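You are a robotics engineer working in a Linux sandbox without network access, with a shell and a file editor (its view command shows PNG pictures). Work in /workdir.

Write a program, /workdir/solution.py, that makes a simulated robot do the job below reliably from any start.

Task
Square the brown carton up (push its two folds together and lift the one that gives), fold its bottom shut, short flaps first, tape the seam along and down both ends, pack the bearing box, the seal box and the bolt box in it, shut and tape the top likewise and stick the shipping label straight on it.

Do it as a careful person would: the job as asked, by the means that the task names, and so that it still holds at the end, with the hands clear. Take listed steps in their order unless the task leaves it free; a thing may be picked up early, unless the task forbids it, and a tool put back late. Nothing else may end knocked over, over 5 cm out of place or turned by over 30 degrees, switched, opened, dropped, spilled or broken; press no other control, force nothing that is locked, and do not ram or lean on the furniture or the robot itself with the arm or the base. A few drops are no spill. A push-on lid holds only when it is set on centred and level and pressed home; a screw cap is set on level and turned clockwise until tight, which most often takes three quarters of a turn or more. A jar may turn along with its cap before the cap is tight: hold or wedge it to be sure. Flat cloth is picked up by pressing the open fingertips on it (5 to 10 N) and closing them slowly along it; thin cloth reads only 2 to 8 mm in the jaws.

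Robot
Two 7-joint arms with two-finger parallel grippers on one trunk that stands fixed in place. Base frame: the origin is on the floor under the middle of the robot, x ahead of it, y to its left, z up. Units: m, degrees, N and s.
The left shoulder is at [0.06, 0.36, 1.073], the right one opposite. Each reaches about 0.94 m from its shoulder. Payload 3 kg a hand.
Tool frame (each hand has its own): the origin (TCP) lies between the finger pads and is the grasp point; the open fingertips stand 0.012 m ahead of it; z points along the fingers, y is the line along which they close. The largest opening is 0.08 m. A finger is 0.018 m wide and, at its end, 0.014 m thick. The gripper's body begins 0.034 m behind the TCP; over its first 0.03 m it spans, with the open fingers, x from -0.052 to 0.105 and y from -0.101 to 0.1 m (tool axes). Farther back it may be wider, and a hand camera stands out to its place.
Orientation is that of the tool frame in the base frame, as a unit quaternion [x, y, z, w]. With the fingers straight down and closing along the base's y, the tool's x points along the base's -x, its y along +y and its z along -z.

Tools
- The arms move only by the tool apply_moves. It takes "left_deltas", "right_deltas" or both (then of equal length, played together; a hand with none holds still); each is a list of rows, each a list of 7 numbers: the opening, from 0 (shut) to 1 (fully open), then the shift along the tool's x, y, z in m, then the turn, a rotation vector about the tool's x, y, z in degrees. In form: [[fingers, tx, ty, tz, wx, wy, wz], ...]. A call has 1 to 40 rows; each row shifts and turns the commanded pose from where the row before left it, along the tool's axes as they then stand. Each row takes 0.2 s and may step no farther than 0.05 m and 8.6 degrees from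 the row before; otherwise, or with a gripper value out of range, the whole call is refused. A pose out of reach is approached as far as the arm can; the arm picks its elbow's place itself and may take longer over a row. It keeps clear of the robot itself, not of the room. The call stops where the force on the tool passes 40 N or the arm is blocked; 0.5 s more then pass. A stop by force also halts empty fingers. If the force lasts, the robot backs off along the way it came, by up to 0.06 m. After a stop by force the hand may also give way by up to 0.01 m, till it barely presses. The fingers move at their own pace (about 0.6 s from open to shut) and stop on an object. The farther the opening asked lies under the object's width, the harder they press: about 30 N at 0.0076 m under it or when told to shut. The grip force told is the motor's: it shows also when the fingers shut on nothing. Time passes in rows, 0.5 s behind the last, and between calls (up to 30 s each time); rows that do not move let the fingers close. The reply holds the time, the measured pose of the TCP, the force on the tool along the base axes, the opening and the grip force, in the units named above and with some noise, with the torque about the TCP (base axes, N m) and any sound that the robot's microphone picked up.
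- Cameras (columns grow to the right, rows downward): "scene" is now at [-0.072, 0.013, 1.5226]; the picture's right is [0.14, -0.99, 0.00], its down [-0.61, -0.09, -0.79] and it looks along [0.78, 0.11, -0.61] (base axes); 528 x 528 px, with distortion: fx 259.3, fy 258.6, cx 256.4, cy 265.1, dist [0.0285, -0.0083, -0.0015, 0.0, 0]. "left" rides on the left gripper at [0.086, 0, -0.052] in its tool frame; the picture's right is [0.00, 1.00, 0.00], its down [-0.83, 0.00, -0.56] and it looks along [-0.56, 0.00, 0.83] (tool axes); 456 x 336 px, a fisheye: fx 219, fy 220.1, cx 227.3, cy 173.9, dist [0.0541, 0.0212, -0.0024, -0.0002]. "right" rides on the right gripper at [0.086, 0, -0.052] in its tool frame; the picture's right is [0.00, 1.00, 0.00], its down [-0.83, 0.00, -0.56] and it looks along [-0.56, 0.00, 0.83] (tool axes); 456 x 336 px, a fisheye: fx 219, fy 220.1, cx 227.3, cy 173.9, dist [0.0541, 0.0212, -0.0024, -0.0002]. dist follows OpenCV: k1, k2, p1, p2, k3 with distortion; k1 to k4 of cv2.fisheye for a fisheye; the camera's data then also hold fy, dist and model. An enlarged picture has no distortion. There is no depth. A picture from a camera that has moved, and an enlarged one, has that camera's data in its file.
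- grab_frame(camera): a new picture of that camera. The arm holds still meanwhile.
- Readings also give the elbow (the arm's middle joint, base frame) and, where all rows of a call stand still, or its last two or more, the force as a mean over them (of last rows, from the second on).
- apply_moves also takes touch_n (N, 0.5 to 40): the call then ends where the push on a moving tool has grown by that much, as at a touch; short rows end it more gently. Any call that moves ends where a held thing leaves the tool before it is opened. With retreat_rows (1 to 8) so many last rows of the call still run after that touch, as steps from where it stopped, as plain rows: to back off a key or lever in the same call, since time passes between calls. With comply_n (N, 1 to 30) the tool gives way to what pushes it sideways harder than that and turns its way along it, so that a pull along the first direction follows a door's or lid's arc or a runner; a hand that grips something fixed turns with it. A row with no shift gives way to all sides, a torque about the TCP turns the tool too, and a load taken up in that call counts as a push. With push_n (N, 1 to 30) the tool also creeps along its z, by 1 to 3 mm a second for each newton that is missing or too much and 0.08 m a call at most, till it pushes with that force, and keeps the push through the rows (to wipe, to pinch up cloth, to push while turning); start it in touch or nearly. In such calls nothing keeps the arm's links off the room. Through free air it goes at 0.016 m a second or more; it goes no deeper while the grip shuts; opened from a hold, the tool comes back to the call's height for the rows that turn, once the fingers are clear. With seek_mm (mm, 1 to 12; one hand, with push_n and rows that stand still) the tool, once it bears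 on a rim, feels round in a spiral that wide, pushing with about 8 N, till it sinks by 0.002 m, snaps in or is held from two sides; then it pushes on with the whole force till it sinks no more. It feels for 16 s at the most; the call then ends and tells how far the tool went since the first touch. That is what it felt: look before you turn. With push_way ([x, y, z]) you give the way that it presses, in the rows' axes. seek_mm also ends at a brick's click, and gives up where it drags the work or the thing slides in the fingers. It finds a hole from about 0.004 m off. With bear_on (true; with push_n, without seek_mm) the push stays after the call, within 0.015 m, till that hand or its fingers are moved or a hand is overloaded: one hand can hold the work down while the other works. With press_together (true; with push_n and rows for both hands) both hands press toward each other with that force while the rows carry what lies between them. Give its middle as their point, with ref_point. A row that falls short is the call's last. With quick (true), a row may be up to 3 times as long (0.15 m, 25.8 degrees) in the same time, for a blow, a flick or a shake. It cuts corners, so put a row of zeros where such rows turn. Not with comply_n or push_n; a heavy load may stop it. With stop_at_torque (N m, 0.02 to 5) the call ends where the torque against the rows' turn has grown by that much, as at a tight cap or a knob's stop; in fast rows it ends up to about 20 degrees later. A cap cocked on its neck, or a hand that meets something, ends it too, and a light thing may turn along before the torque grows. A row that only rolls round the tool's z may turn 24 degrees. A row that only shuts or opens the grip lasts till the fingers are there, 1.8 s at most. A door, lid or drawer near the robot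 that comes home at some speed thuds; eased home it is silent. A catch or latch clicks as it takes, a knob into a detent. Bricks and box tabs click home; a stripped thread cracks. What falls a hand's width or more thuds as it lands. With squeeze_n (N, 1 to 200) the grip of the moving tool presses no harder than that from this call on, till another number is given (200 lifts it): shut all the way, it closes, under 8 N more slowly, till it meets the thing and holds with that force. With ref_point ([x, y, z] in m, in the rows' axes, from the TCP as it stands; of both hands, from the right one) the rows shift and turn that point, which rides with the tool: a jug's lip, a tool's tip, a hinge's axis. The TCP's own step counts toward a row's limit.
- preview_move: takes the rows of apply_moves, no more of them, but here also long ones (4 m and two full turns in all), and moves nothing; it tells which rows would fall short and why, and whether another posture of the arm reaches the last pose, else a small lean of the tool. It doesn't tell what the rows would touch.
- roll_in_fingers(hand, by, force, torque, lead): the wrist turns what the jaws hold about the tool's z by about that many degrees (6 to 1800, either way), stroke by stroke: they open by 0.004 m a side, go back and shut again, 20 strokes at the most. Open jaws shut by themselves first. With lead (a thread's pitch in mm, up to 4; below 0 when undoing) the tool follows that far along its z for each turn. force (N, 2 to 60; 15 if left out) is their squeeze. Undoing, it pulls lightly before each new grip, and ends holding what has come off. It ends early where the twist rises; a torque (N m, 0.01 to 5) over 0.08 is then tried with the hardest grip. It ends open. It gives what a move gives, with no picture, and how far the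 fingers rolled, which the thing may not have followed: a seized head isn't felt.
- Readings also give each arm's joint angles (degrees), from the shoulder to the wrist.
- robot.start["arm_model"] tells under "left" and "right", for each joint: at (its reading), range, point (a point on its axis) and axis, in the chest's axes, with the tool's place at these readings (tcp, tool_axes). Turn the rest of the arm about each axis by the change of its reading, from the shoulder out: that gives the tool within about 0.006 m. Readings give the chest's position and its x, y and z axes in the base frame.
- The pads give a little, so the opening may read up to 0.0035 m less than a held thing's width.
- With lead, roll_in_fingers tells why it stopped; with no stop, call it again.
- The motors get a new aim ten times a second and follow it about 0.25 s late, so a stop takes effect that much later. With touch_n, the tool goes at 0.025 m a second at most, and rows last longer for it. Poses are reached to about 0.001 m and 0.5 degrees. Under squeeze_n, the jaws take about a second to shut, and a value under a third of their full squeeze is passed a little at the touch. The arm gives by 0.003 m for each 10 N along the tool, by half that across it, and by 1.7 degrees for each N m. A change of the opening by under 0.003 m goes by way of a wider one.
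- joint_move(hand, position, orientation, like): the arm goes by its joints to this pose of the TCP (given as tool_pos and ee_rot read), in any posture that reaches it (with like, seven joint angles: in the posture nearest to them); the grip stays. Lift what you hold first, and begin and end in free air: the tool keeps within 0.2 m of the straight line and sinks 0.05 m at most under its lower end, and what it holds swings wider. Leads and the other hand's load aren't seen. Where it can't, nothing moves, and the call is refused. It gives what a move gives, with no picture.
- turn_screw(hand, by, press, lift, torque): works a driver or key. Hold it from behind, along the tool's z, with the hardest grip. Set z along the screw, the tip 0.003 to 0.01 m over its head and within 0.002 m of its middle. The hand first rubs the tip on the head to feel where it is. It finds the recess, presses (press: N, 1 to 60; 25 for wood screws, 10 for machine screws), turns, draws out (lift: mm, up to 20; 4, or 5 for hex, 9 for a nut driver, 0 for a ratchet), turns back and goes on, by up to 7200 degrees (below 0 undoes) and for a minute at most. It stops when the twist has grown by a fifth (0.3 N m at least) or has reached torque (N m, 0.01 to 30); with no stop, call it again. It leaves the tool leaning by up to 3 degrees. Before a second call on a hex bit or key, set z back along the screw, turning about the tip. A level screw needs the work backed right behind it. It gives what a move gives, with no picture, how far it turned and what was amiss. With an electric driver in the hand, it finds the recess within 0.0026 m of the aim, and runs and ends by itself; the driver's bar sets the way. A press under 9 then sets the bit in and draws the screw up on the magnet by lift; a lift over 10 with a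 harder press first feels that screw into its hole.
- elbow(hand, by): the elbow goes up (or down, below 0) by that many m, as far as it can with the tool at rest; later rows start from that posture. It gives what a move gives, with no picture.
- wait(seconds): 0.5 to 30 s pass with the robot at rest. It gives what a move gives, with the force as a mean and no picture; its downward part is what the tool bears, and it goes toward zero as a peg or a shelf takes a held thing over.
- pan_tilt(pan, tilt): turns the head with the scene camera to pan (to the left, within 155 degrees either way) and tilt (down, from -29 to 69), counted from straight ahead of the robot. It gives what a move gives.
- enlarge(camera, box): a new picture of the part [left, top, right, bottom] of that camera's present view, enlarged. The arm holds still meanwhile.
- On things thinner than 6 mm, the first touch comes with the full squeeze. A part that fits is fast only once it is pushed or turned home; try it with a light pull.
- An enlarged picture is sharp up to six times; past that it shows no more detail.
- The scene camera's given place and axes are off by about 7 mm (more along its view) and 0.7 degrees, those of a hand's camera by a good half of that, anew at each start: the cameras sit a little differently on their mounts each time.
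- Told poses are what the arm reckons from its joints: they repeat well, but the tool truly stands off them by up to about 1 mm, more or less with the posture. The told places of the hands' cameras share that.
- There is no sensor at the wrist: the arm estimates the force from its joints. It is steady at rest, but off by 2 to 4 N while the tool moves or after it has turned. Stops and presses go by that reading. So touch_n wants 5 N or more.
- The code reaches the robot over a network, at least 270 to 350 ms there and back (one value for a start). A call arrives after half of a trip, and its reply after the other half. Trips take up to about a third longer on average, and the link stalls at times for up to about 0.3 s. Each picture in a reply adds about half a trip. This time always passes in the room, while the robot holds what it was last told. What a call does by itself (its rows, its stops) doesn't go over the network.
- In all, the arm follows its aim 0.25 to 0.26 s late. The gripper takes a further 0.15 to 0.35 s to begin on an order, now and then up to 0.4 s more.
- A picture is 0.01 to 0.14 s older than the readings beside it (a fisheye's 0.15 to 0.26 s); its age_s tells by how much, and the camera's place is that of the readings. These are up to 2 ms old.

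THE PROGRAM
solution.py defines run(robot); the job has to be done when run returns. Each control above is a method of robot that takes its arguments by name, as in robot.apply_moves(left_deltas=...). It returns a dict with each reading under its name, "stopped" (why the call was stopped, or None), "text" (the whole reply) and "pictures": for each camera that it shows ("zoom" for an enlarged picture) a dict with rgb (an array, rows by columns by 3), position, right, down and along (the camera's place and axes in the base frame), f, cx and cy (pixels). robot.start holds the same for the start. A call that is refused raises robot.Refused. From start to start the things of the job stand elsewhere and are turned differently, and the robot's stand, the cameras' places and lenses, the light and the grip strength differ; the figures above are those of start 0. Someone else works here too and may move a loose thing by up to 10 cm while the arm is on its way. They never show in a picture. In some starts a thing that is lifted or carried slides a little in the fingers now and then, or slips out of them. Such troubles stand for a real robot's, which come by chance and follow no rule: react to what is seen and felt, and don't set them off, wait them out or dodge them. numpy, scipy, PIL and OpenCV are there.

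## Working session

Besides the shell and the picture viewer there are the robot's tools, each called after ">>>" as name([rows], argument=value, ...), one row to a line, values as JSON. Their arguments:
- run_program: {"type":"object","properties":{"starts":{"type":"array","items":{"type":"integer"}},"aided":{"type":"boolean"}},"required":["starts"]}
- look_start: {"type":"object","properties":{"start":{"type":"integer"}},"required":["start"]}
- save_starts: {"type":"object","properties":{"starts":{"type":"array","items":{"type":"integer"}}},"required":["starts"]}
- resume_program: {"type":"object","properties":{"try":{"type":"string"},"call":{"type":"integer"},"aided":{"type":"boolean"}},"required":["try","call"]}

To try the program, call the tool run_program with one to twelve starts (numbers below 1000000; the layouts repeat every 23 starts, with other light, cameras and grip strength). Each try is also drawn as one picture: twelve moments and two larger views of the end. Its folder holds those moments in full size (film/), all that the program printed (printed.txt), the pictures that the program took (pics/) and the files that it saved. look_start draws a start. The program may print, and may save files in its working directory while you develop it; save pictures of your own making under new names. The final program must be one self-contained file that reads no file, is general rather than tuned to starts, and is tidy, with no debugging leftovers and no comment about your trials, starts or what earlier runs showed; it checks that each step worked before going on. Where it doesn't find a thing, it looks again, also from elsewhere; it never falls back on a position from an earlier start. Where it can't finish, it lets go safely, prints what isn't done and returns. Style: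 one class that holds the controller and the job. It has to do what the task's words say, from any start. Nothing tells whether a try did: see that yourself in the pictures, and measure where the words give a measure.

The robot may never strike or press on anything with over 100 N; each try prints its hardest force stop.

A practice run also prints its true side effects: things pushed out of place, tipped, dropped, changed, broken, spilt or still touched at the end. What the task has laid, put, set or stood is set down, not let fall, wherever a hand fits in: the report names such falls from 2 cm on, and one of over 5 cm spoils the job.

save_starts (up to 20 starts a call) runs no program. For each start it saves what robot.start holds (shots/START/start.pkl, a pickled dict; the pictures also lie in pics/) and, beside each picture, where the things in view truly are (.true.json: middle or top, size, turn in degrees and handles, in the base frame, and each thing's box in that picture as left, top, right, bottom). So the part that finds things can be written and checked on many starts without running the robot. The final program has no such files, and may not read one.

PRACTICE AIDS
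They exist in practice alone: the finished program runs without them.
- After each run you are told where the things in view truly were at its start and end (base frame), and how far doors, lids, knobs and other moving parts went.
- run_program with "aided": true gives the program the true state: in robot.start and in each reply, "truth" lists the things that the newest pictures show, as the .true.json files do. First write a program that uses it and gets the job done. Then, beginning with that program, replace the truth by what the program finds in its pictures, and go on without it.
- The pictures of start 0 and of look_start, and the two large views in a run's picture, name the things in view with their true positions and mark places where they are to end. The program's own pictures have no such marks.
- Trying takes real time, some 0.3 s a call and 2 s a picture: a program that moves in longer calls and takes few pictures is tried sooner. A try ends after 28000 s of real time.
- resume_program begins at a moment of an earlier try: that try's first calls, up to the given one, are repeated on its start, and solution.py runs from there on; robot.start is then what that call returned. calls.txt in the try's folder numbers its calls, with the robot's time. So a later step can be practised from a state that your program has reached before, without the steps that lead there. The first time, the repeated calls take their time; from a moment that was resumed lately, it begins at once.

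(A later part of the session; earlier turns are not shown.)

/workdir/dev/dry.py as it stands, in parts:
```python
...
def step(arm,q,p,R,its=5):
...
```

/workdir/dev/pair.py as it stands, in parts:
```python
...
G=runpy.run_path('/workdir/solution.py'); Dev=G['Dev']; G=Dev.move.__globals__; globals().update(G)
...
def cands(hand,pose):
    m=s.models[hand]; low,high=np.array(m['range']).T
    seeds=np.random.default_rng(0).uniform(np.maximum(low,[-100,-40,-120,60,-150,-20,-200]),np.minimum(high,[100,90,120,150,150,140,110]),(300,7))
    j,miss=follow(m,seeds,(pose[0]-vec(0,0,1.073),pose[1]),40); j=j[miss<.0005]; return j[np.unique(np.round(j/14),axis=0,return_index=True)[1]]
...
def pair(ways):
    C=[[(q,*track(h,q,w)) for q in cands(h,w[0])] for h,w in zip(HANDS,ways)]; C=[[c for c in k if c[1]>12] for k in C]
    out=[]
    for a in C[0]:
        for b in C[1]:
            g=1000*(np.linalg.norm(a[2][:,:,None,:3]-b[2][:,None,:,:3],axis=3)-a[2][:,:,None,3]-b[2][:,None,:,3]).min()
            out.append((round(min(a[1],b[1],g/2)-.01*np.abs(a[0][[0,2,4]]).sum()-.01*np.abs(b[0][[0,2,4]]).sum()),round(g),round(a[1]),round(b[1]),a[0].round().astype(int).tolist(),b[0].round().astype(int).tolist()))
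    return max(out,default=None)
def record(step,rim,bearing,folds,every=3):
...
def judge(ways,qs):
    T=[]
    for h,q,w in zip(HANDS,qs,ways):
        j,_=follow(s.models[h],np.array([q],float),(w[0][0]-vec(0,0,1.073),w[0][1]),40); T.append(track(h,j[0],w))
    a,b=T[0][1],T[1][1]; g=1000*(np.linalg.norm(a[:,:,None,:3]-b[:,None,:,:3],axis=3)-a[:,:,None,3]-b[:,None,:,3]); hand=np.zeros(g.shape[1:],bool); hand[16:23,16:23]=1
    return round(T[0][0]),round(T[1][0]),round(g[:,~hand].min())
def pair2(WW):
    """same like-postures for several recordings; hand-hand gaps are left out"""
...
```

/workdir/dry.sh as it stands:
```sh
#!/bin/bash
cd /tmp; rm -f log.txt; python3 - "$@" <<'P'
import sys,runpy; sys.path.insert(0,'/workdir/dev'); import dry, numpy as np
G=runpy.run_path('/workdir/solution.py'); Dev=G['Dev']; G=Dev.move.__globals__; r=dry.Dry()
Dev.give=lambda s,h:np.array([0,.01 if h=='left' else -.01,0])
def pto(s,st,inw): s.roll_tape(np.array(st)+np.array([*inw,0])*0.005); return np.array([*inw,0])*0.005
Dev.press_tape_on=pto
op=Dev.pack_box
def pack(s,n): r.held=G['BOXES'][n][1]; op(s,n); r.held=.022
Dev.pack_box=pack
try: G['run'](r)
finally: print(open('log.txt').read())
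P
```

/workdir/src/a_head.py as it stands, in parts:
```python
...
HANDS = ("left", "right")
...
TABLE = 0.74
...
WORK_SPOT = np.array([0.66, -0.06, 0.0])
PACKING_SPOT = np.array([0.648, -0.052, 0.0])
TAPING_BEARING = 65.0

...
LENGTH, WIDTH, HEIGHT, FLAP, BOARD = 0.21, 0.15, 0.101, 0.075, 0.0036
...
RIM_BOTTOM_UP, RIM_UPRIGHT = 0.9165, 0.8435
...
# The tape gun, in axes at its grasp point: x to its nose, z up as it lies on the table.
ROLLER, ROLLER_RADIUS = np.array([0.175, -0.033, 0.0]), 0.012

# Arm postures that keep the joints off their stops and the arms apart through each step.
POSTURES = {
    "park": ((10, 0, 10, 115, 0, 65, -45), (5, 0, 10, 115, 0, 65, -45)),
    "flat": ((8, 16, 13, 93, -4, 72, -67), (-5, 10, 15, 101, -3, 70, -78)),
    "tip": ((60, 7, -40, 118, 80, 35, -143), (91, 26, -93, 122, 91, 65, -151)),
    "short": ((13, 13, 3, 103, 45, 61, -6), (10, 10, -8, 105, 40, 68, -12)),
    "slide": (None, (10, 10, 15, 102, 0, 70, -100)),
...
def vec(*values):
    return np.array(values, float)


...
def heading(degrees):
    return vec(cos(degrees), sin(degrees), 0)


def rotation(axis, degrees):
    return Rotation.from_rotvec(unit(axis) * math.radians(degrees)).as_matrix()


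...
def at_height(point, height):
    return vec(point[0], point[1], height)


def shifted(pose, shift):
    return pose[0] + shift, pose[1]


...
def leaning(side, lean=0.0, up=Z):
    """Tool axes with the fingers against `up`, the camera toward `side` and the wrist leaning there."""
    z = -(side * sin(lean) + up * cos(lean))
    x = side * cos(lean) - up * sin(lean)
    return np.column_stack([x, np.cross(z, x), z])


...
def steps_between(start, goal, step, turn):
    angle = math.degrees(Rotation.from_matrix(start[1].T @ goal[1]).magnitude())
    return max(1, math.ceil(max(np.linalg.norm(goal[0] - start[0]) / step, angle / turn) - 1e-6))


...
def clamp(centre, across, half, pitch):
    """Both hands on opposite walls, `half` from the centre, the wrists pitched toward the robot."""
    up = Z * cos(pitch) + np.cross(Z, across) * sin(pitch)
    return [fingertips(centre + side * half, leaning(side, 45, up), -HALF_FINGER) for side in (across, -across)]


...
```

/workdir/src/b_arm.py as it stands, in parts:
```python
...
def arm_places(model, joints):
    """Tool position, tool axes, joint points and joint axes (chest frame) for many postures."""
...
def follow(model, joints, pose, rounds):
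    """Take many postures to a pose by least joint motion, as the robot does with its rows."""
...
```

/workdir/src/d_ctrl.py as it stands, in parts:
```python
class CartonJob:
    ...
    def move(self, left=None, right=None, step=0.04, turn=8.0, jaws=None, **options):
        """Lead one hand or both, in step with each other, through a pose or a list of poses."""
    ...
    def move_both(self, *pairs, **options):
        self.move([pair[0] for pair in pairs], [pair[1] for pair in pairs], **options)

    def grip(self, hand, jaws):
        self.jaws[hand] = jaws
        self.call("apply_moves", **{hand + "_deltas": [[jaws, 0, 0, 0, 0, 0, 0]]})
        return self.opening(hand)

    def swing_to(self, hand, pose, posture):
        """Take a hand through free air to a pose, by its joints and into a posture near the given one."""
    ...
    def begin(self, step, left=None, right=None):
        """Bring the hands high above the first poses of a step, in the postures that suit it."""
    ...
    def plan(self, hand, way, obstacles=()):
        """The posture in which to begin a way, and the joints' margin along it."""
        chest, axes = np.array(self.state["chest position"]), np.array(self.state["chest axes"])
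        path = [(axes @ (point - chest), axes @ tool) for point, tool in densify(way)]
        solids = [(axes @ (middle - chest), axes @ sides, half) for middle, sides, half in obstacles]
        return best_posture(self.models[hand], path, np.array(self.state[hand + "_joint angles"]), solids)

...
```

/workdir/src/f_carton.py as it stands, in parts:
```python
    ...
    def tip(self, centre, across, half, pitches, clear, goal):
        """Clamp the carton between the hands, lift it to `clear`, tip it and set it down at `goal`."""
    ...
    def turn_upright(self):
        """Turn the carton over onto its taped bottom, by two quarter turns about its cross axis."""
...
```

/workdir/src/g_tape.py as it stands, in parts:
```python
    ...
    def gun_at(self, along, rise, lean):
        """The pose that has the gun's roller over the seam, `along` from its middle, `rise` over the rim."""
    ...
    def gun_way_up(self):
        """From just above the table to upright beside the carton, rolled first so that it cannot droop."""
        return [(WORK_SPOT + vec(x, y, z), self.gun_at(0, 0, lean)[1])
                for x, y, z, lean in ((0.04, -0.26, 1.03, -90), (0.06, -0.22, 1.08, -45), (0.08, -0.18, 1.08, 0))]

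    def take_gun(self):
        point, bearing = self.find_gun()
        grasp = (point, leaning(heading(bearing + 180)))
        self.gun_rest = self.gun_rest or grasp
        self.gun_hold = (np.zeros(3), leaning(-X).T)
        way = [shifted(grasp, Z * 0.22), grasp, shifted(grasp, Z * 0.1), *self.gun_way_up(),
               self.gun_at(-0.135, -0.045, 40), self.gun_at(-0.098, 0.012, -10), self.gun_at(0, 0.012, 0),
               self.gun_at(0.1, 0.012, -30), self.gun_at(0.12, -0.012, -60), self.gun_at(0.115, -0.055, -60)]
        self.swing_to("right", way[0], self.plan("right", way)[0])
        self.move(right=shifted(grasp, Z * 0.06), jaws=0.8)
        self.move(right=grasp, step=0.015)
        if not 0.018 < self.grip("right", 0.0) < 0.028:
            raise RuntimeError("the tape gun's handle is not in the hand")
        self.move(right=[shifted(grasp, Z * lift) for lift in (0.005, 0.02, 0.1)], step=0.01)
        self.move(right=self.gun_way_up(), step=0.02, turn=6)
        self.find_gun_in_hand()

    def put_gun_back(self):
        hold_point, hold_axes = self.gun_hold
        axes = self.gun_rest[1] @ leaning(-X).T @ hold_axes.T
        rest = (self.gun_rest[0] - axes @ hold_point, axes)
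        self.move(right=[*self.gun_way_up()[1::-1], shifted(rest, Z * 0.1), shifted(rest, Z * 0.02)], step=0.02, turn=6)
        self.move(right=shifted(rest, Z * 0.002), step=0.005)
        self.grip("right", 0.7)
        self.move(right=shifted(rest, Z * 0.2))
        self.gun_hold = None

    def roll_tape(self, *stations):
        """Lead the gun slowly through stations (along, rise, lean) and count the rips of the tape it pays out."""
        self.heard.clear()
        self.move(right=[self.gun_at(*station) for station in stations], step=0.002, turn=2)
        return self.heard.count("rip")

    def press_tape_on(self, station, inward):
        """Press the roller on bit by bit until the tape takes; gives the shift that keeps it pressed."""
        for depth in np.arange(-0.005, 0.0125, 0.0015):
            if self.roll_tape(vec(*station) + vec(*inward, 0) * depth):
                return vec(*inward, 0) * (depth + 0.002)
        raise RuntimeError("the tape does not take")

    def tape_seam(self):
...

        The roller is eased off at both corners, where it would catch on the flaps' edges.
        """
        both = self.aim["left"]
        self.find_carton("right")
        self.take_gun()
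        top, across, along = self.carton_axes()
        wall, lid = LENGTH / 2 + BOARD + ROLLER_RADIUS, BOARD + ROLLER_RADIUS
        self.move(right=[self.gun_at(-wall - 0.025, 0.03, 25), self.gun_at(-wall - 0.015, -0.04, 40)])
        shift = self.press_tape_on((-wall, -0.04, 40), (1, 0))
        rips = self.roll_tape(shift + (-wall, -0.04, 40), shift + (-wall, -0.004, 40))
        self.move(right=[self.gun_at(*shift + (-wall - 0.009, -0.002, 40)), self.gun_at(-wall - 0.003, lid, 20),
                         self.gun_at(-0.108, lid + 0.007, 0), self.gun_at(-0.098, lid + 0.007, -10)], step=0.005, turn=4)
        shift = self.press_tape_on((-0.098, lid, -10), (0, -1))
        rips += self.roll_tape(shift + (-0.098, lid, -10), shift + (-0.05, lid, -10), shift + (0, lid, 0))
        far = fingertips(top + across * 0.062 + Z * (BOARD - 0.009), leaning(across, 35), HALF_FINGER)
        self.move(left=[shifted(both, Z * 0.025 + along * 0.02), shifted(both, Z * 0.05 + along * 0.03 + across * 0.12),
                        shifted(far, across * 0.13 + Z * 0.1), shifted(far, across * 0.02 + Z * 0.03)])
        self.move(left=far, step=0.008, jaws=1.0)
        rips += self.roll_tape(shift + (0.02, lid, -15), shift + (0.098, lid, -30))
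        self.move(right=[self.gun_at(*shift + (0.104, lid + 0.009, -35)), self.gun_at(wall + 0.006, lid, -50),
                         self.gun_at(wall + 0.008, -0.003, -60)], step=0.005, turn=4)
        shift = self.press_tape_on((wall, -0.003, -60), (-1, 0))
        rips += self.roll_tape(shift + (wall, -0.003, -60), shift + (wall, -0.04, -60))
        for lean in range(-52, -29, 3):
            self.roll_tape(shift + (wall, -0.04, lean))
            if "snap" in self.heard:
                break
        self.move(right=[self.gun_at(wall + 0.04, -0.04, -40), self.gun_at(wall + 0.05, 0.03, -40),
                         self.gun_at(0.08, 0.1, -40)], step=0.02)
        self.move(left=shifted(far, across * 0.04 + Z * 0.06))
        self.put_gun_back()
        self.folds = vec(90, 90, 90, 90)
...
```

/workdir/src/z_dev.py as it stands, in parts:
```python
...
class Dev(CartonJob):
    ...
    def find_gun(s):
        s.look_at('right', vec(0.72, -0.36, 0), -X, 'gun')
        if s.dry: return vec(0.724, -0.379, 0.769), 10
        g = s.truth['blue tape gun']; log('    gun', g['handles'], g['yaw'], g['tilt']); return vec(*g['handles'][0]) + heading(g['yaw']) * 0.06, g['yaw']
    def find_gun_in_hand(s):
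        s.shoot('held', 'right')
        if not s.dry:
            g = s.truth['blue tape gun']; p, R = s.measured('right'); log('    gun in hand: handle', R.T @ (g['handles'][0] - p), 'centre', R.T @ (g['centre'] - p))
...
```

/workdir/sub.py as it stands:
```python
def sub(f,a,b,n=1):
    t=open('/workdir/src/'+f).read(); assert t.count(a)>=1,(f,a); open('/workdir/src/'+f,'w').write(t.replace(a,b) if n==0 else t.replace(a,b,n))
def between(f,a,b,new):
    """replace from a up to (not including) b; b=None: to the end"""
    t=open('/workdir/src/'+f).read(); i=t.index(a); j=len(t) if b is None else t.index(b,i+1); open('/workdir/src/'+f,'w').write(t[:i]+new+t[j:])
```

```bash
cd /workdir && python3 - <<'E'
from sub import *
sub('a_head.py','TAPING_BEARING = 65.0','TAPING_BEARING = 60.0')
sub('a_head.py','ROLLER, ROLLER_RADIUS = np.array([0.175, -0.033, 0.0]), 0.012\n','''ROLLER, ROLLER_RADIUS = np.array([0.175, -0.033, 0.0]), 0.012
GUN_PITCH, FIRST_WALL_LEAN, LAST_WALL_LEAN = -7, 57, -80
''')
between('g_tape.py','    def take_gun(self):','    def roll_tape','''    def take_gun(self):
        point, bearing = self.find_gun()
        grasp = (point, leaning(heading(bearing + 180), GUN_PITCH))
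        self.gun_rest = self.gun_rest or (point, rotation(Z, bearing))
        self.gun_hold = (np.zeros(3), leaning(-X, GUN_PITCH).T)
        way = [shifted(grasp, Z * 0.22), grasp, shifted(grasp, Z * 0.1), *self.gun_way_up(),
               self.gun_at(-0.135, -0.045, FIRST_WALL_LEAN), self.gun_at(-0.098, 0.012, -10), self.gun_at(0, 0.012, 0),
               self.gun_at(0.1, 0.012, -30), self.gun_at(0.12, -0.005, LAST_WALL_LEAN),
               self.gun_at(0.115, -0.045, LAST_WALL_LEAN)]
        self.swing_to("right", way[0], self.plan("right", way)[0])
        self.move(right=shifted(grasp, Z * 0.06), jaws=0.8)
        self.move(right=grasp, step=0.015)
        if not 0.018 < self.grip("right", 0.0) < 0.028:
            raise RuntimeError("the tape gun's handle is not in the hand")
        self.move(right=[shifted(grasp, Z * lift) for lift in (0.005, 0.02, 0.1)], step=0.01)
        self.move(right=self.gun_way_up(), step=0.02, turn=6)
        self.find_gun_in_hand()

    def put_gun_back(self):
        hold_point, hold_axes = self.gun_hold
        axes = self.gun_rest[1] @ hold_axes.T
        rest = (self.gun_rest[0] - axes @ hold_point, axes)
        self.move(right=[*self.gun_way_up()[1::-1], shifted(rest, Z * 0.1), shifted(rest, Z * 0.02)], step=0.02, turn=6)
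        self.move(right=shifted(rest, Z * 0.002), step=0.005)
        self.grip("right", 0.7)
        self.move(right=shifted(rest, Z * 0.2))
        self.gun_hold = None

''')
between('g_tape.py','        self.move(right=[self.gun_at(-wall - 0.025, 0.03, 25)','        shift = self.press_tape_on((-0.098','''        lean = FIRST_WALL_LEAN
        self.move(right=[self.gun_at(-wall - 0.025, 0.03, 25), self.gun_at(-wall - 0.015, -0.038, lean)])
        shift = self.press_tape_on((-wall, -0.038, lean), (1, 0))
        rips = self.roll_tape(shift + (-wall, -0.038, lean), shift + (-wall, -0.004, lean))
        self.move(right=[self.gun_at(*shift + (-wall - 0.009, -0.002, lean)), self.gun_at(-wall - 0.003, lid, 20),
                         self.gun_at(-0.108, lid + 0.007, 0), self.gun_at(-0.098, lid + 0.007, -10)], step=0.005, turn=4)
''')
between('g_tape.py','        self.move(right=[self.gun_at(*shift + (0.104','        for lean in range(-52','''        lean = LAST_WALL_LEAN
        self.move(right=[self.gun_at(*shift + (0.104, lid + 0.009, -35)), self.gun_at(wall + 0.006, lid, -55),
                         self.gun_at(wall + 0.008, -0.003, lean)], step=0.005, turn=4)
        shift = self.press_tape_on((wall, -0.003, lean), (-1, 0))
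        rips += self.roll_tape(shift + (wall, -0.003, lean), shift + (wall, -0.04, lean))
''')
E
./build.py --first 5 --to 16 && ./dry.sh 2>&1 | cut -c1-200 | head -70
```

```text
rips 0
rips 0
== 5 folding the long bottom flaps t=0
turn_to:529          marg L64(j4) R61(j4) q4 110/105 q6 67/52 ely 0.33 gap 6 err 0 | [12,-4,13,110,6,67,-37] [16,16,14,113,-5,52,-57] hh inf
      HANDS fold_long_flap:583 12
fold_long_flap:583   marg L52(j2) R57(j4) q4 78/112 q6 63/52 ely 0.28 gap 11 err 0 | [6,47,36,79,-29,63,-74] [73,42,-61,113,94,52,-102] hh 20
      HANDS fold_long_flap:585 20
fold_long_flap:585   marg L49(j2) R57(j2) q4 71/113 q6 67/52 ely 0.35 gap 9 err 0 | [-10,50,49,72,-5,72,-91] [73,42,-61,113,94,52,-102] hh 151
      HANDS fold_long_flap:589 21
      HANDS fold_long_flap:591 14
fold_long_flap:591   marg L56(j6) R57(j2) q4 116/113 q6 23/52 ely 0.31 gap 3 err 0 | [9,25,27,117,-30,23,27] [73,42,-61,113,94,52,-102] hh 14
      HANDS fold_long_flap:592 19
fold_long_flap:592   marg L56(j6) R57(j4) q4 117/114 q6 23/53 ely 0.29 gap 7 err 0 | [9,25,27,117,-30,23,27] [76,34,-70,117,85,55,-101] hh 49
== 6 taping the bottom t=45.70000000000007
    plan right [-28  33  34  89 -20  71   0] margin 15 cpu 0.4
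tape_seam:696        marg L56(j6) R15(j7) q4 117/60 q6 23/31 ely 0.29 gap 171 err 0 | [9,25,27,117,-30,23,27] [-26,78,57,60,67,38,104] hh inf
pto:4                marg L56(j6) R15(j7) q4 117/61 q6 23/35 ely 0.29 gap 213 err 0 | [9,25,27,117,-30,23,27] [-29,76,59,67,70,35,100] hh inf
tape_seam:698        marg L56(j6) R17(j7) q4 117/67 q6 23/34 ely 0.29 gap 213 err 0 | [9,25,27,117,-30,23,27] [-30,73,60,69,70,34,102] hh inf
tape_seam:699        marg L56(j6) R15(j7) q4 117/66 q6 23/20 ely 0.29 gap 81 err 0 | [9,25,27,117,-30,23,27] [-50,64,85,105,84,20,20] hh 107
      HANDS tape_seam:702 15
      HANDS tape_seam:704 18
tape_seam:709        marg L38(j2) R13(j5) q4 77/134 q6 64/32 ely 0.37 gap 95 err 0 | [-14,61,56,77,-13,64,-90] [-28,29,71,145,151,57,-93] hh inf
pto:4                marg L38(j2) R13(j5) q4 77/144 q6 64/56 ely 0.37 gap 170 err 0 | [-14,61,56,77,-13,64,-90] [-29,29,71,144,149,56,-92] hh inf
tape_seam:712        marg L38(j2) R15(j5) q4 77/143 q6 64/56 ely 0.37 gap 170 err 0 | [-14,61,56,77,-13,64,-90] [-23,36,63,143,146,59,-96] hh inf
tape_seam:714        marg L38(j2) R18(j5) q4 77/142 q6 64/51 ely 0.37 gap 129 err 0 | [-14,61,56,77,-13,64,-90] [-42,36,78,142,143,51,-65] hh inf
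tape_seam:717        marg L38(j2) R11(j5) q4 77/130 q6 64/25 ely 0.37 gap 93 err 0 | [-14,61,56,77,-13,64,-90] [-61,44,104,130,141,25,-46] hh inf
== 7 turning the carton upright t=187.19999999999882
turn_upright:504     marg L44(j2) R4(j1) q4 79/122 q6 78/0 ely 0.22 gap 162 err 0 | [43,55,-38,82,85,78,-152] [159,-29,-139,122,147,9,-204] hh inf
turn_upright:505     marg L44(j2) R1(j7) q4 83/107 q6 50/-27 ely 0.19 gap 117 err 42 | [58,39,-40,111,103,51,-150] [133,-74,-100,111,97,-27,-208] hh inf
turn_upright:510     marg L37(j2) R1(j7) q4 68/103 q6 51/-27 ely 0.23 gap 152 err 193 | [32,62,-32,68,78,106,-78] [137,-74,-111,103,155,-27,-208] hh inf
tip:478              marg L36(j2) R1(j7) q4 67/101 q6 105/-27 ely 0.23 gap 138 err 191 | [33,63,-31,67,79,105,-76] [139,-74,-111,101,157,-27,-208] hh inf
tip:481              marg L32(j7) R1(j7) q4 68/102 q6 41/-27 ely 0.23 gap 108 err 194 | [60,40,-37,112,125,45,-177] [134,-64,-108,117,80,-9,-198] hh inf
tip:485              marg L31(j7) R9(j7) q4 112/116 q6 45/-10 ely 0.16 gap 119 err 0 | [60,41,-36,112,126,45,-178] [134,-68,-107,116,79,-10,-200] hh inf
tip:486              marg L30(j7) R10(j7) q4 112/117 q6 46/-8 ely 0.17 gap 133 err 0 | [58,40,-37,114,125,47,-179] [133,-61,-111,118,78,-4,-196] hh inf
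turn_upright:510     marg L30(j7) R0(j1) q4 68/76 q6 47/-4 ely 0.24 gap 162 err 0 | [31,64,-30,68,77,105,-78] [164,-59,-153,76,28,89,-71] hh inf
tip:478              marg L35(j2) R0(j1) q4 66/76 q6 104/87 ely 0.23 gap 167 err 0 | [32,64,-30,66,78,104,-76] [164,-60,-150,76,26,87,-69] hh inf
tip:481              marg L27(j7) R0(j1) q4 66/76 q6 43/-14 ely 0.23 gap 91 err 0 | [57,46,-33,109,130,47,-182] [133,-75,-111,122,41,-14,-170] hh inf
tip:485              marg L27(j7) R19(j6) q4 109/121 q6 47/-14 ely 0.15 gap 91 err 0 | [56,48,-33,109,131,47,-182] [133,-77,-112,121,40,-14,-171] hh inf
tip:486              marg L26(j7) R20(j6) q4 109/121 q6 48/-13 ely 0.16 gap 106 err 0 | [55,47,-34,111,130,49,-183] [131,-75,-113,122,40,-12,-171] hh inf
== 8 spreading the top flaps t=225.09999999999752
park:399             marg L56(j4) R59(j4) q4 118/111 q6 56/47 ely 0.33 gap 13 err 0 | [13,-1,13,118,6,56,-37] [26,13,4,111,-1,57,-59] hh 77
turn_to:529          marg L56(j4) R59(j4) q4 118/111 q6 56/43 ely 0.33 gap 13 err 0 | [13,-1,13,118,6,56,-37] [17,22,13,115,-7,43,-55] hh inf
spread_flaps:610     marg L67(j2) R63(j4) q4 98/108 q6 41/39 ely 0.27 gap 7 err 0 | [22,32,8,101,13,41,-71] [7,26,15,111,12,39,-79] hh 34
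spread_flaps:611     marg L66(j4) R58(j4) q4 101/111 q6 36/35 ely 0.28 gap 7 err 0 | [16,32,9,108,16,36,-79] [1,27,14,116,14,35,-87] hh inf
== 9 packing the bearing box t=271.29999999999603
    plan left [-48  30  63 112 -56  72 -53] margin 19 cpu 0.3
pack_box:831         marg L52(j2) R41(j4) q4 111/133 q6 64/59 ely 0.47 gap 489 err 0 | [-37,47,48,111,-72,64,-40] [-3,-15,-1,133,8,59,-68] hh inf
pack_box:832         marg L48(j2) R41(j4) q4 109/133 q6 63/59 ely 0.47 gap 529 err 0 | [-35,51,45,109,-76,63,-37] [-3,-15,-1,133,8,59,-68] hh inf
pack_box:833         marg L48(j2) R41(j4) q4 109/133 q6 63/59 ely 0.47 gap 541 err 0 | [-35,51,45,109,-76,63,-37] [-3,-15,-1,133,8,59,-68] hh inf
pack_box:835         marg L48(j2) R41(j4) q4 109/133 q6 63/59 ely 0.47 gap 533 err 0 | [-36,49,47,110,-74,63,-39] [-3,-15,-1,133,8,59,-68] hh inf
pack_box:836         marg L40(j2) R41(j4) q4 57/133 q6 65/59 ely 0.47 gap 122 err 0 | [14,59,52,57,-58,103,-35] [-3,-15,-1,133,8,59,-68] hh inf
== 10 packing the seal box t=295.899999999995
    plan left [ 11  20   7 106 -31  65 -59] margin 25 cpu 0.2
== 11 packing the bolt box t=318.699999999994
    plan left [  -7   65   39   54  -47   42 -162] margin 16 cpu 0.2
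drag_box:808         marg L18(j2) R41(j4) q4 44/133 q6 34/59 ely 0.35 gap 461 err 0 | [-3,81,35,44,-49,34,-163] [-3,-15,-1,133,8,59,-68] hh inf
drag_box:809         marg L15(j2) R41(j4) q4 41/133 q6 34/59 ely 0.35 gap 466 err 0 | [-8,71,39,59,-42,62,-165] [-3,-15,-1,133,8,59,-68] hh inf
    plan left [ -6  66  60  46 -66  95 -61] margin 13 cpu 0.2
pack_box:832         marg L17(j2) R41(j4) q4 47/133 q6 79/59 ely 0.33 gap 435 err 0 | [-5,82,54,47,-72,79,-56] [-3,-15,-1,133,8,59,-68] hh inf
pack_box:833         marg L17(j2) R41(j4) q4 47/133 q6 79/59 ely 0.32 gap 447 err 0 | [-5,82,54,47,-72,79,-56] [-3,-15,-1,133,8,59,-68] hh inf
pack_box:835         marg L18(j2) R41(j4) q4 48/133 q6 79/59 ely 0.33 gap 439 err 0 | [-6,80,54,49,-71,80,-56] [-3,-15,-1,133,8,59,-68] hh inf
pack_box:836         marg L23(j2) R41(j4) q4 46/133 q6 82/59 ely 0.34 gap 152 err 0 | [3,61,65,65,-61,96,-31] [-3,-15,-1,133,8,59,-68] hh inf
== 12 raising the top flaps t=351.8999999999926
== 13 folding the short top flaps t=360.59999999999224
park:399             marg L56(j4) R59(j4) q4 118/111 q6 56/47 ely 0.33 gap 13 err 0 | [13,-1,13,118,6,56,-37] [26,13,4,111,-1,57,-59] hh 77
== 14 folding the long top flaps t=399.79999999999103
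turn_to:529          marg L56(j4) R59(j4) q4 118/111 q6 56/43 ely 0.33 gap 13 err 0 | [13,-1,13,118,6,56,-37] [17,22,13,115,-7,43,-55] hh inf
      HANDS fold_long_flap:583 12
      HANDS fold_long_flap:585 20
fold_long_flap:585   marg L44(j2) R51(j2) q4 75/111 q6 60/51 ely 0.35 gap 14 err 0 | [-10,55,48,76,-8,65,-93] [67,48,-54,111,102,51,-109] hh 151
```

```bash
cd /workdir && cat dev/dry.py; cat last.sh; cat dev/lib.py | grep -n "def project" -A22
```

```text
"""kinematic stand-in for the robot: min-norm tracking + clearances"""
import sys; sys.path.insert(0,'/workdir/dev')
import numpy as np, pickle
from scipy.spatial.transform import Rotation as Rot
from kin import ARM
HS=('left','right')
def step(arm,q,p,R,its=5):
    for i in range(its):
        a,B,Pt,Ax=arm.fk(q,True)
        e=np.r_[p-a,0.3*Rot.from_matrix(R@B.T).as_rotvec()]
        if np.linalg.norm(e)<2e-5: break
        J=np.vstack([np.cross(Ax,a-Pt).T,0.3*Ax.T]); w=np.ones(7)
        for k in range(3):
            d=np.degrees((J*w).T@np.linalg.solve((J*w)@J.T+1e-4*np.eye(6),e))
            bad=((q+d<arm.rng[:,0])|(q+d>arm.rng[:,1]))&(w>0)
            if not bad.any(): break
            w[bad]=0
        q=np.clip(q+d,arm.rng[:,0],arm.rng[:,1])
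    a,B=arm.fk(q)
    return q,np.linalg.norm(p-a)+0.1*Rot.from_matrix(R@B.T).magnitude()
def balls(arm,q):
    p,R,P,Ax=arm.fk(q,True); out=[]
    seg=lambda a,b,r,n:[(*(a+(b-a)*k/(n-1)),r) for k in range(n)]
    out+=seg(P[0],P[2],0.07,4)+seg(P[3],P[4],0.065,7)+[(*P[3],0.09),(*P[6],0.055)]+seg(p-R[:,2]*0.13,p-R[:,2]*0.25,0.05,3)
    out+=seg(p+R@[0,-0.075,-0.065],p+R@[0,0.075,-0.065],0.033,5)+[(*(p+R@[0.09,0,-0.068]),0.024),(*(p+R@[-0.04,0,-0.064]),0.022)]
    g=np.sign(P[0][1]); out+=[(*(P[5]+Ax[4]*b-Ax[5]*a*g),0.056) for b,a in((0,.04),(0,.075),(.07,.06),(.14,.04))]
    return np.array(out)
class Refused(Exception): pass
class Dry:
    Refused=Refused; held=0.022
    def __init__(s,q=None,start=9):
        st=pickle.load(open(f'/workdir/shots/{start}/start.pkl','rb'))
        s.q={h:np.array(q[h] if q else st[h+'_joint angles'],float) for h in HS}; s.g={h:1 for h in HS}; s.t=0
        s.cmd={h:ARM[h].fk(s.q[h]) for h in HS}; s.reset(); s.start=dict(s.reply(),arm_model=st['arm_model'])
    def reset(s): s.st=dict(lm=999,rm=999,lj=0,rj=0,lq4=999,rq4=999,ely=0,gap=9,err=0,lq6=999,rq6=999)
    def note(s):
        st=s.st
        for h in HS:
            a=ARM[h]; m=np.minimum(s.q[h]-a.rng[:,0],a.rng[:,1]-s.q[h])
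            if m.min()<st[h[0]+'m']: st[h[0]+'m']=m.min(); st[h[0]+'j']=m.argmin()+1
            st[h[0]+'q4']=min(st[h[0]+'q4'],s.q[h][3]); st[h[0]+'q6']=min(st[h[0]+'q6'],s.q[h][5])
        st['ely']=max(st['ely'],ARM['left'].fk(s.q['left'],True)[2][3][1])
        a,b=[balls(ARM[h],s.q[h]) for h in HS]
        st['gap']=min(st['gap'],(np.linalg.norm(a[:,None,:3]-b[None,:,:3],axis=2)-a[:,None,3]-b[None,:,3]).min())
    def report(s,tag=''):
        t=s.st; o=f"{tag:14s} marg L{t['lm']:.0f}(j{t['lj']}) R{t['rm']:.0f}(j{t['rj']}) q4 {t['lq4']:.0f}/{t['rq4']:.0f} q6 {t['lq6']:.0f}/{t['rq6']:.0f} ely {t['ely']:.2f} gap {t['gap']*1000:.0f} err {t['err']*1000:.0f} | "+' '.join(str(np.round(s.q[h]).astype(int).tolist()).replace(' ','') for h in HS); s.reset(); return o
    def reply(s):
        r={'t':s.t,'stopped':None,'text':'','chest position':[0,0,1.073],'chest axes':np.eye(3).tolist()}
        for h in HS:
            p,R,P,_=ARM[h].fk(s.q[h],True)
            r.update({h+'_tool_pos':p.tolist(),h+'_ee_rot':Rot.from_matrix(R).as_quat().tolist(),h+'_force':[0,0,0],h+'_torque':[0,0,0],h+'_opening':max(s.held,0.08*s.g[h]),h+'_grip_force':0,h+'_joint angles':s.q[h].tolist(),h+'_elbow':P[3].tolist()})
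        return r
    def apply_moves(s,left_deltas=None,right_deltas=None,**kw):
        rows={h:d for h,d in zip(HS,(left_deltas,right_deltas)) if d}
        for i in range(len(next(iter(rows.values())))):
            for h,d in rows.items():
                r=d[i]; assert np.linalg.norm(r[1:4])<=0.0501 and np.linalg.norm(r[4:])<=8.61,('row too long',h,i,r)
                p,R=s.cmd[h]; s.cmd[h]=(p+R@r[1:4],R@Rot.from_rotvec(r[4:],degrees=True).as_matrix()); s.g[h]=r[0]
                s.q[h],e=step(ARM[h],s.q[h],*s.cmd[h]); s.st['err']=max(s.st['err'],e)
            s.note(); s.t+=0.2
        s.t+=0.9; return s.reply()
    def wait(s,seconds): s.t+=seconds; return s.reply()
    def elbow(s,hand,by):
        arm=ARM[hand]; z=lambda q:arm.fk(q,True)[2][3][2]; q=s.q[hand]; goal=z(q)+by
        for k in range(150):
            a,B,Pt,Ax=arm.fk(q,True); n=np.linalg.svd(np.vstack([np.cross(Ax,a-Pt).T,Ax.T]))[2][-1]*2
            if (z(q+n)-z(q))*by<0: n=-n
            q2,e=step(arm,q+n,*s.cmd[hand])
            if (z(q2)-z(q))*np.sign(by)<2e-5 or e>1e-3 or arm.marg(q2)<2: break
            q=q2
            if (z(q)-goal)*by>=0: break
        s.q[hand]=q; s.note(); return s.reply()
    def joint_move(s,hand,position,orientation,like=None):
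        s.cmd[hand]=(np.array(position),Rot.from_quat(orientation).as_matrix())
        s.q[hand],e=step(ARM[hand],np.array(s.q[hand] if like is None else like,float),*s.cmd[hand],30); s.st['err']=max(s.st['err'],e); s.note(); return s.reply()
#!/bin/bash
ls -d /workdir/runs/*/ | sort -V | tail -${1:-1} | head -1
74:    def project(s,pic,P):
75-        d=np.asarray(P,float)-pic['position']; x,y,z=d@pic['right'],d@pic['down'],d@pic['along']
76-        if pic.get('model')=='fisheye':
77-            r=np.hypot(x,y); th=np.arctan2(r,z); k=pic['dist']; td=th*(1+k[0]*th**2+k[1]*th**4+k[2]*th**6+k[3]*th**8)
78-            a,b=x/r*td,y/r*td
79-        else:
80-            a,b=x/z,y/z
81-            if 'dist' in pic:
82-                k=pic['dist']; r2=a*a+b*b; f=1+k[0]*r2+k[1]*r2*r2
83-                a,b=a*f+2*k[2]*a*b+k[3]*(r2+2*a*a),b*f+k[2]*(r2+2*b*b)+2*k[3]*a*b
84-        return np.stack([pic['cx']+pic['f']*a,pic['cy']+pic.get('fy',pic['f'])*b],-1)
85-    def frame_(s,cam): return s.upd(s.r.grab_frame(camera=cam))['pictures'][cam]
86-    def zoom(s,cam,box): return s.upd(s.r.enlarge(camera=cam,box=[int(x) for x in box]))['pictures']['zoom']
87-    def hzoom(s,cam,P,half=70):
88-        p,R=s.meas(cam); Rc=R@CAM_R; pic=dict(position=p+R@CAM_P,right=Rc[:,0],down=Rc[:,1],along=Rc[:,2],model='fisheye',dist=[0.05,0.02,0,0],cx=227,cy=172,f=219)
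89-        u,v=s.project(pic,P); u=np.clip(u,half,456-half); v=np.clip(v,half,336-half)
90-        if not hasattr(type(s.r),'report'): return s.zoom(cam,[u-half,v-half,u+half,v+half])
91-    def scene_zoom(s,P,half=60):
92-        if hasattr(type(s.r),'report'): return
93-        if not hasattr(s,'sc'): s.sc=s.r.start.get('pictures',{}).get('scene') or s.frame_('scene')
94-        u,v=np.clip(s.project(s.sc,P),half,528-half); return s.zoom('scene',[u-half,v-half,u+half,v+half])
95-    def show(s,tag='',hs=('left','right')):
96-        L=s.last
```

```bash
cd /workdir && cat dev/pair.py; ./dry.sh 2>&1 | cut -c1-200 | sed -n '71,110p'
```

```text
import sys,runpy,itertools; sys.path.insert(0,'/workdir/dev'); import dry, numpy as np
from kin import ARM
G=runpy.run_path('/workdir/solution.py'); Dev=G['Dev']; G=Dev.move.__globals__; globals().update(G)
r=dry.Dry(); s=CartonJob(r); s.rim=RIM_UPRIGHT; s.bearing=90
def cands(hand,pose):
    m=s.models[hand]; low,high=np.array(m['range']).T
    seeds=np.random.default_rng(0).uniform(np.maximum(low,[-100,-40,-120,60,-150,-20,-200]),np.minimum(high,[100,90,120,150,150,140,110]),(300,7))
    j,miss=follow(m,seeds,(pose[0]-vec(0,0,1.073),pose[1]),40); j=j[miss<.0005]; return j[np.unique(np.round(j/14),axis=0,return_index=True)[1]]
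def track(h,q,way):
    B=[];M=99
    for p,R in way:
        q,e=dry.step(ARM[h],q,p,R); P=ARM[h].fk(q,True)[2]; B.append(dry.balls(ARM[h],q)); M=min(M,ARM[h].marg(q),2*(q[3]-33),30-15000*e,700*(.5-P[3][1]),400*(P[3][2]-.99),400*(abs(P[3][1])-.1))
    return M,np.array(B)
def pair(ways):
    C=[[(q,*track(h,q,w)) for q in cands(h,w[0])] for h,w in zip(HANDS,ways)]; C=[[c for c in k if c[1]>12] for k in C]
    out=[]
    for a in C[0]:
        for b in C[1]:
            g=1000*(np.linalg.norm(a[2][:,:,None,:3]-b[2][:,None,:,:3],axis=3)-a[2][:,:,None,3]-b[2][:,None,:,3]).min()
            out.append((round(min(a[1],b[1],g/2)-.01*np.abs(a[0][[0,2,4]]).sum()-.01*np.abs(b[0][[0,2,4]]).sum()),round(g),round(a[1]),round(b[1]),a[0].round().astype(int).tolist(),b[0].round().astype(int).tolist()))
    return max(out,default=None)
def record(step,rim,bearing,folds,every=3):
    G['log']=lambda *a:None
    r=dry.Dry(); j=Dev(r); j.rim,j.bearing,j.folds=rim,bearing,vec(*folds); W=[]
    note=r.note; jm=r.joint_move
    def n(): note(); W.append((r.cmd['left'],r.cmd['right']))
    def m(**k): o=jm(**k); W.clear(); W.append((r.cmd['left'],r.cmd['right'])); return o
    r.note,r.joint_move=n,m; step(j); K=[W[0]]
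    for w in W[1:]:
        if max(steps_between(a,b,.025,7) for a,b in zip(K[-1],w))>1 or w is W[-1]: K.append(w)
    return [[w[i] for w in K] for i in(0,1)]
def judge(ways,qs):
    T=[]
    for h,q,w in zip(HANDS,qs,ways):
        j,_=follow(s.models[h],np.array([q],float),(w[0][0]-vec(0,0,1.073),w[0][1]),40); T.append(track(h,j[0],w))
    a,b=T[0][1],T[1][1]; g=1000*(np.linalg.norm(a[:,:,None,:3]-b[:,None,:,:3],axis=3)-a[:,:,None,3]-b[:,None,:,3]); hand=np.zeros(g.shape[1:],bool); hand[16:23,16:23]=1
    return round(T[0][0]),round(T[1][0]),round(g[:,~hand].min())
def pair2(WW):
    """same like-postures for several recordings; hand-hand gaps are left out"""
    C=[]
    for i,h in enumerate(HANDS):
        C.append([])
        for q in cands(h,WW[0][i][0]):
            T=[track(h,follow(s.models[h],q[None],(W[i][0][0]-vec(0,0,1.073),W[i][0][1]),40)[0][0],W[i]) for W in WW]
            if min(t[0] for t in T)>10: C[-1].append((q,min(t[0] for t in T),np.concatenate([t[1] for t in T])))
    out=[]; hand=np.zeros((27,27),bool); hand[16:23,16:23]=1
    for a in C[0]:
        for b in C[1]:
            g=1000*(np.linalg.norm(a[2][:,:,None,:3]-b[2][:,None,:,:3],axis=3)-a[2][:,:,None,3]-b[2][:,None,:,3])[:,~hand].min()
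            out.append((round(min(a[1],b[1],g/2+10)-.01*np.abs(a[0][[0,2,4]]).sum()-.01*np.abs(b[0][[0,2,4]]).sum(),1),round(g),round(a[1]),round(b[1]),a[0].round().astype(int).tolist(),b[0].round().astype(int).tolist()))
    return sorted(out,reverse=True)[:3]
      HANDS fold_long_flap:589 21
      HANDS fold_long_flap:591 14
fold_long_flap:591   marg L47(j6) R51(j2) q4 116/111 q6 14/51 ely 0.28 gap 3 err 0 | [22,31,11,116,-27,14,26] [67,48,-54,111,102,51,-109] hh 14
      HANDS fold_long_flap:592 19
fold_long_flap:592   marg L47(j6) R53(j2) q4 116/113 q6 14/51 ely 0.26 gap 7 err 0 | [22,31,11,116,-27,14,26] [69,39,-61,117,94,54,-109] hh 49
== 15 taping the top t=446.5999999999889
    plan right [-13  29  14  89  -9  70  -6] margin 17 cpu 0.4
tape_seam:696        marg L47(j6) R18(j7) q4 116/51 q6 14/44 ely 0.26 gap 198 err 0 | [22,31,11,116,-27,14,26] [-16,81,39,51,82,48,101] hh inf
pto:4                marg L47(j6) R19(j7) q4 116/52 q6 14/46 ely 0.26 gap 208 err 0 | [22,31,11,116,-27,14,26] [-20,77,41,60,84,46,96] hh inf
      HANDS tape_seam:702 15
      HANDS tape_seam:704 18
tape_seam:709        marg L31(j2) R17(j5) q4 76/138 q6 59/54 ely 0.37 gap 94 err 0 | [-13,68,55,76,-18,59,-91] [-12,36,52,142,147,65,-96] hh inf
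pto:4                marg L31(j2) R17(j5) q4 76/142 q6 59/65 ely 0.37 gap 170 err 0 | [-13,68,55,76,-18,59,-91] [-13,36,51,142,145,65,-95] hh inf
tape_seam:712        marg L31(j2) R19(j5) q4 76/139 q6 59/65 ely 0.37 gap 170 err 0 | [-13,68,55,76,-18,59,-91] [-10,43,46,139,142,67,-98] hh inf
tape_seam:717        marg L31(j2) R14(j5) q4 76/137 q6 59/47 ely 0.37 gap 105 err 0 | [-13,68,55,76,-18,59,-91] [-59,24,94,137,138,47,-33] hh inf
== 16 sticking the label on t=588.0999999999977
    plan left [-21  23  16 114 -99   0   1] margin 24 cpu 0.2
    plan left [ 39  26 -30 114  99   1   7] margin 20 cpu 0.2
take_label:878       marg L24(j5) R41(j4) q4 105/133 q6 1/59 ely 0.46 gap 574 err 0 | [-29,43,29,105,-140,13,32] [-3,-15,-1,133,8,59,-68] hh inf
take_label:879       marg L25(j5) R41(j4) q4 96/133 q6 9/59 ely 0.46 gap 580 err 0 | [-24,47,24,96,-132,9,24] [-3,-15,-1,133,8,59,-68] hh inf
      HANDS stick_label:899 21
      HANDS stick_label:900 13
stick_label:900      marg L39(j5) R44(j2) q4 104/60 q6 10/73 ely 0.32 gap 10 err 0 | [-1,40,30,104,-125,10,17] [13,54,11,68,15,73,-125] hh 19
== 17 end t=652.4000000000071
```

```bash
cd /workdir && cat > /tmp/t1.py <<'E'
exec(open('/workdir/dev/pair.py').read())
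Dev.give=lambda s,h:np.array([0,.01 if h=='left' else -.01,0])
WW=[record(lambda j:j.turn_upright(),RIM_BOTTOM_UP,b,[90]*4) for b in (53,60,67)]
print([judge(W,POSTURES['turn']) for W in WW])
for o in pair2(WW): print(o)
E
cd /tmp && time python3 /tmp/t1.py
```

```text
[(24, 21, 148), (25, 23, 163), (25, 23, 160)]
(np.float64(19.0), 154, 23, 22, [32, 42, -43, 68, 71, 102, -143], [50, -20, -35, 146, 46, 7, -93])
(np.float64(18.7), 154, 22, 22, [35, 44, -49, 68, 75, 104, -143], [50, -20, -35, 146, 46, 7, -93])
(np.float64(18.0), 152, 21, 22, [35, 44, -49, 68, 75, 104, -143], [50, -20, -35, 146, 46, 7, -93])
real	0m37.893s
user	0m37.866s
sys	0m0.208s
```

```bash
cd /workdir && cat >> dev/pair.py <<'E'
def rows(step,rim,bearing,folds,centre=None):
    """row-level ways of both hands since the last joint_move"""
    G['log']=lambda *a:None
    r=dry.Dry(); j=Dev(r); j.rim,j.bearing,j.folds=rim,bearing,vec(*folds); W={h:[] for h in HANDS}
    if centre is not None: j.centre=vec(*centre)
    note=r.note; jm=r.joint_move
    def n():
        note()
        for h in HANDS:
            if not W[h] or steps_between(W[h][-1],r.cmd[h],.012,4)>1: W[h].append(r.cmd[h])
    def m(**k): o=jm(**k); W[k['hand']][:]=[r.cmd[k['hand']]]; return o
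    r.note,r.joint_move=n,m; step(j); return [W[h] for h in HANDS]
def sweep(h,Q,way):
    """vectorised margins of many postures along one way"""
    m=s.models[h]; low,high=np.array(m['range']).T; off=vec(0,0,1.073)
    Q,miss=follow(m,Q,(way[0][0]-off,way[0][1]),30); M=30-15000*miss; q6=np.abs(Q[:,5]); jump=0*M
    for p,R in way:
        b=Q; Q,miss=follow(m,Q,(p-off,R),2); P=arm_places(m,Q)[2]
        M=np.minimum.reduce([M,np.minimum(Q-low,high-Q).min(1),2*(Q[:,3]-33),30-15000*miss,700*(.5-P[:,3,1]),400*(P[:,3,2]+.08),400*(np.abs(P[:,3,1])-.1)]); q6=np.minimum(q6,np.abs(Q[:,5])); jump=np.maximum(jump,np.abs(Q-b).max(1))
    return M,q6,jump,Q
def robust(h,WW,extra=(),n=5,top=6):
    i=HANDS.index(h); C=np.array([*extra,*cands(h,WW[0][i][0])],float); noise=np.random.default_rng(1).normal(0,4,(n,7)); noise[0]=0
    Q=(C[:,None]+noise).reshape(-1,7); R=[sweep(h,Q,W[i]) for W in WW]
    M=np.min([r[0] for r in R],0).reshape(-1,n).min(1); q6=np.min([r[1] for r in R],0).reshape(-1,n).min(1); J=np.max([r[2] for r in R],0).reshape(-1,n).max(1)
    for k in [*range(len(extra)),*np.argsort(-(M-np.maximum(J-12,0)))[:top]]: print(h,k<len(extra) and 'NOW' or '',C[k].round().astype(int).tolist(),'margin %.0f q6 %.0f jump %.0f'%(M[k],q6[k],J[k]))
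E
cat > /tmp/t1.py <<'E'
exec(open('/workdir/dev/pair.py').read())
Dev.give=lambda s,h:np.array([0,.01 if h=='left' else -.01,0])
WW=[rows(lambda j:j.turn_upright(),RIM_BOTTOM_UP,b,[90]*4,c) for b,c in ((53,(.67,-.07,0)),(60,(.66,-.06,0)),(67,(.65,-.05,0)))]
for i,h in enumerate(HANDS): robust(h,WW,[POSTURES['turn'][i]])
E
cd /tmp && time python3 /tmp/t1.py
```

```text
left NOW [48, 39, -46, 84, 78, 82, -137] margin 21 q6 39 jump 12
left  [29, 43, -39, 64, 70, 101, -140] margin 22 q6 36 jump 12
left NOW [48, 39, -46, 84, 78, 82, -137] margin 21 q6 39 jump 12
left  [27, 42, -35, 64, 67, 100, -140] margin 20 q6 34 jump 13
left  [23, 40, -27, 65, 62, 97, -139] margin 17 q6 31 jump 14
left  [-146, -47, 131, 64, 77, 105, -141] margin 13 q6 40 jump 12
left  [20, 40, -22, 65, 60, 96, -138] margin 15 q6 29 jump 14
right NOW [85, 16, -72, 134, 95, 36, -133] margin -10889 q6 0 jump 35
right  [34, -16, -21, 142, 60, 13, -104] margin 15 q6 4 jump 22
right  [27, -15, -14, 142, 63, 15, -106] margin 13 q6 5 jump 20
right  [25, -15, -13, 142, 63, 15, -107] margin 13 q6 5 jump 20
right  [21, -14, -8, 142, 65, 16, -108] margin 12 q6 5 jump 20
right  [7, -14, 5, 141, 69, 19, -110] margin 8 q6 6 jump 19
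right  [-1, -14, 12, 141, 71, 21, -111] margin 6 q6 6 jump 20
real	0m10.614s
user	0m10.702s
sys	0m0.072s
```

```bash
cd /workdir && cat > /tmp/t1.py <<'E'
exec(open('/workdir/dev/pair.py').read())
Dev.give=lambda s,h:np.array([0,.01 if h=='left' else -.01,0])
def turn(self,p0,lo):
        half = WIDTH / 2 + BOARD
        centre = at_height(self.centre, RIM_BOTTOM_UP - HEIGHT / 2)
        spot, across = at_height(WORK_SPOT, centre[2]), heading(self.bearing)
        self.begin("turn", *clamp(centre, across, half + 0.03, p0))
        self.move_both(clamp(centre, across, half + 0.02, p0), jaws=0.8)
        self.move_both(*[clamp(centre + (spot - centre) * k + Z * min(0.008, 0.032 * k, 0.032 * (1 - k)),
                               heading(self.bearing + (90 - self.bearing) * k), half - 0.005, p0)
                         for k in np.linspace(0, 1, 9)], clamp(spot, Y, half + 0.018, p0), step=0.008)
        pitch = p0
        for clear, height in ((0.925, TABLE + BOARD + LENGTH / 2), (0.875, RIM_UPRIGHT - HEIGHT / 2 + 0.001)):
            self.move_both(*[clamp(spot, Y, half + 0.018, angle) for angle in np.linspace(pitch, lo, 12)])
            self.tip(spot, Y, half, (lo, lo+90), clear, at_height(spot, height))
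            spot, pitch = at_height(spot, height), lo+90
for p0,lo in ((20,-52),(0,-52),(-15,-52),(0,-60),(-15,-60)):
    print('##',p0,lo)
    WW=[rows(lambda j:turn(j,p0,lo),RIM_BOTTOM_UP,b,[90]*4,c) for b,c in ((53,(.67,-.07,0)),(60,(.66,-.06,0)),(67,(.65,-.05,0)))]
    for i,h in enumerate(HANDS): robust(h,WW,top=2)
E
cd /tmp && time python3 /tmp/t1.py
```

```text
## 20 -52
left  [29, 43, -39, 64, 70, 101, -140] margin 22 q6 36 jump 12
left  [27, 42, -35, 64, 67, 100, -140] margin 20 q6 34 jump 13
right  [34, -16, -21, 142, 60, 13, -104] margin 15 q6 4 jump 22
right  [27, -15, -14, 142, 63, 15, -106] margin 13 q6 5 jump 20
## 0 -52Traceback (most recent call last):
  File "/tmp/t1.py", line 20, in <module>
    for i,h in enumerate(HANDS): robust(h,WW,top=2)
                                 ~~~~~~^^^^^^^^^^^^
  File "<string>", line 74, in robust
ValueError: operands could not be broadcast together with shapes (0,1) (5,7) 

real	0m11.604s
user	0m11.679s
sys	0m0.076s
```

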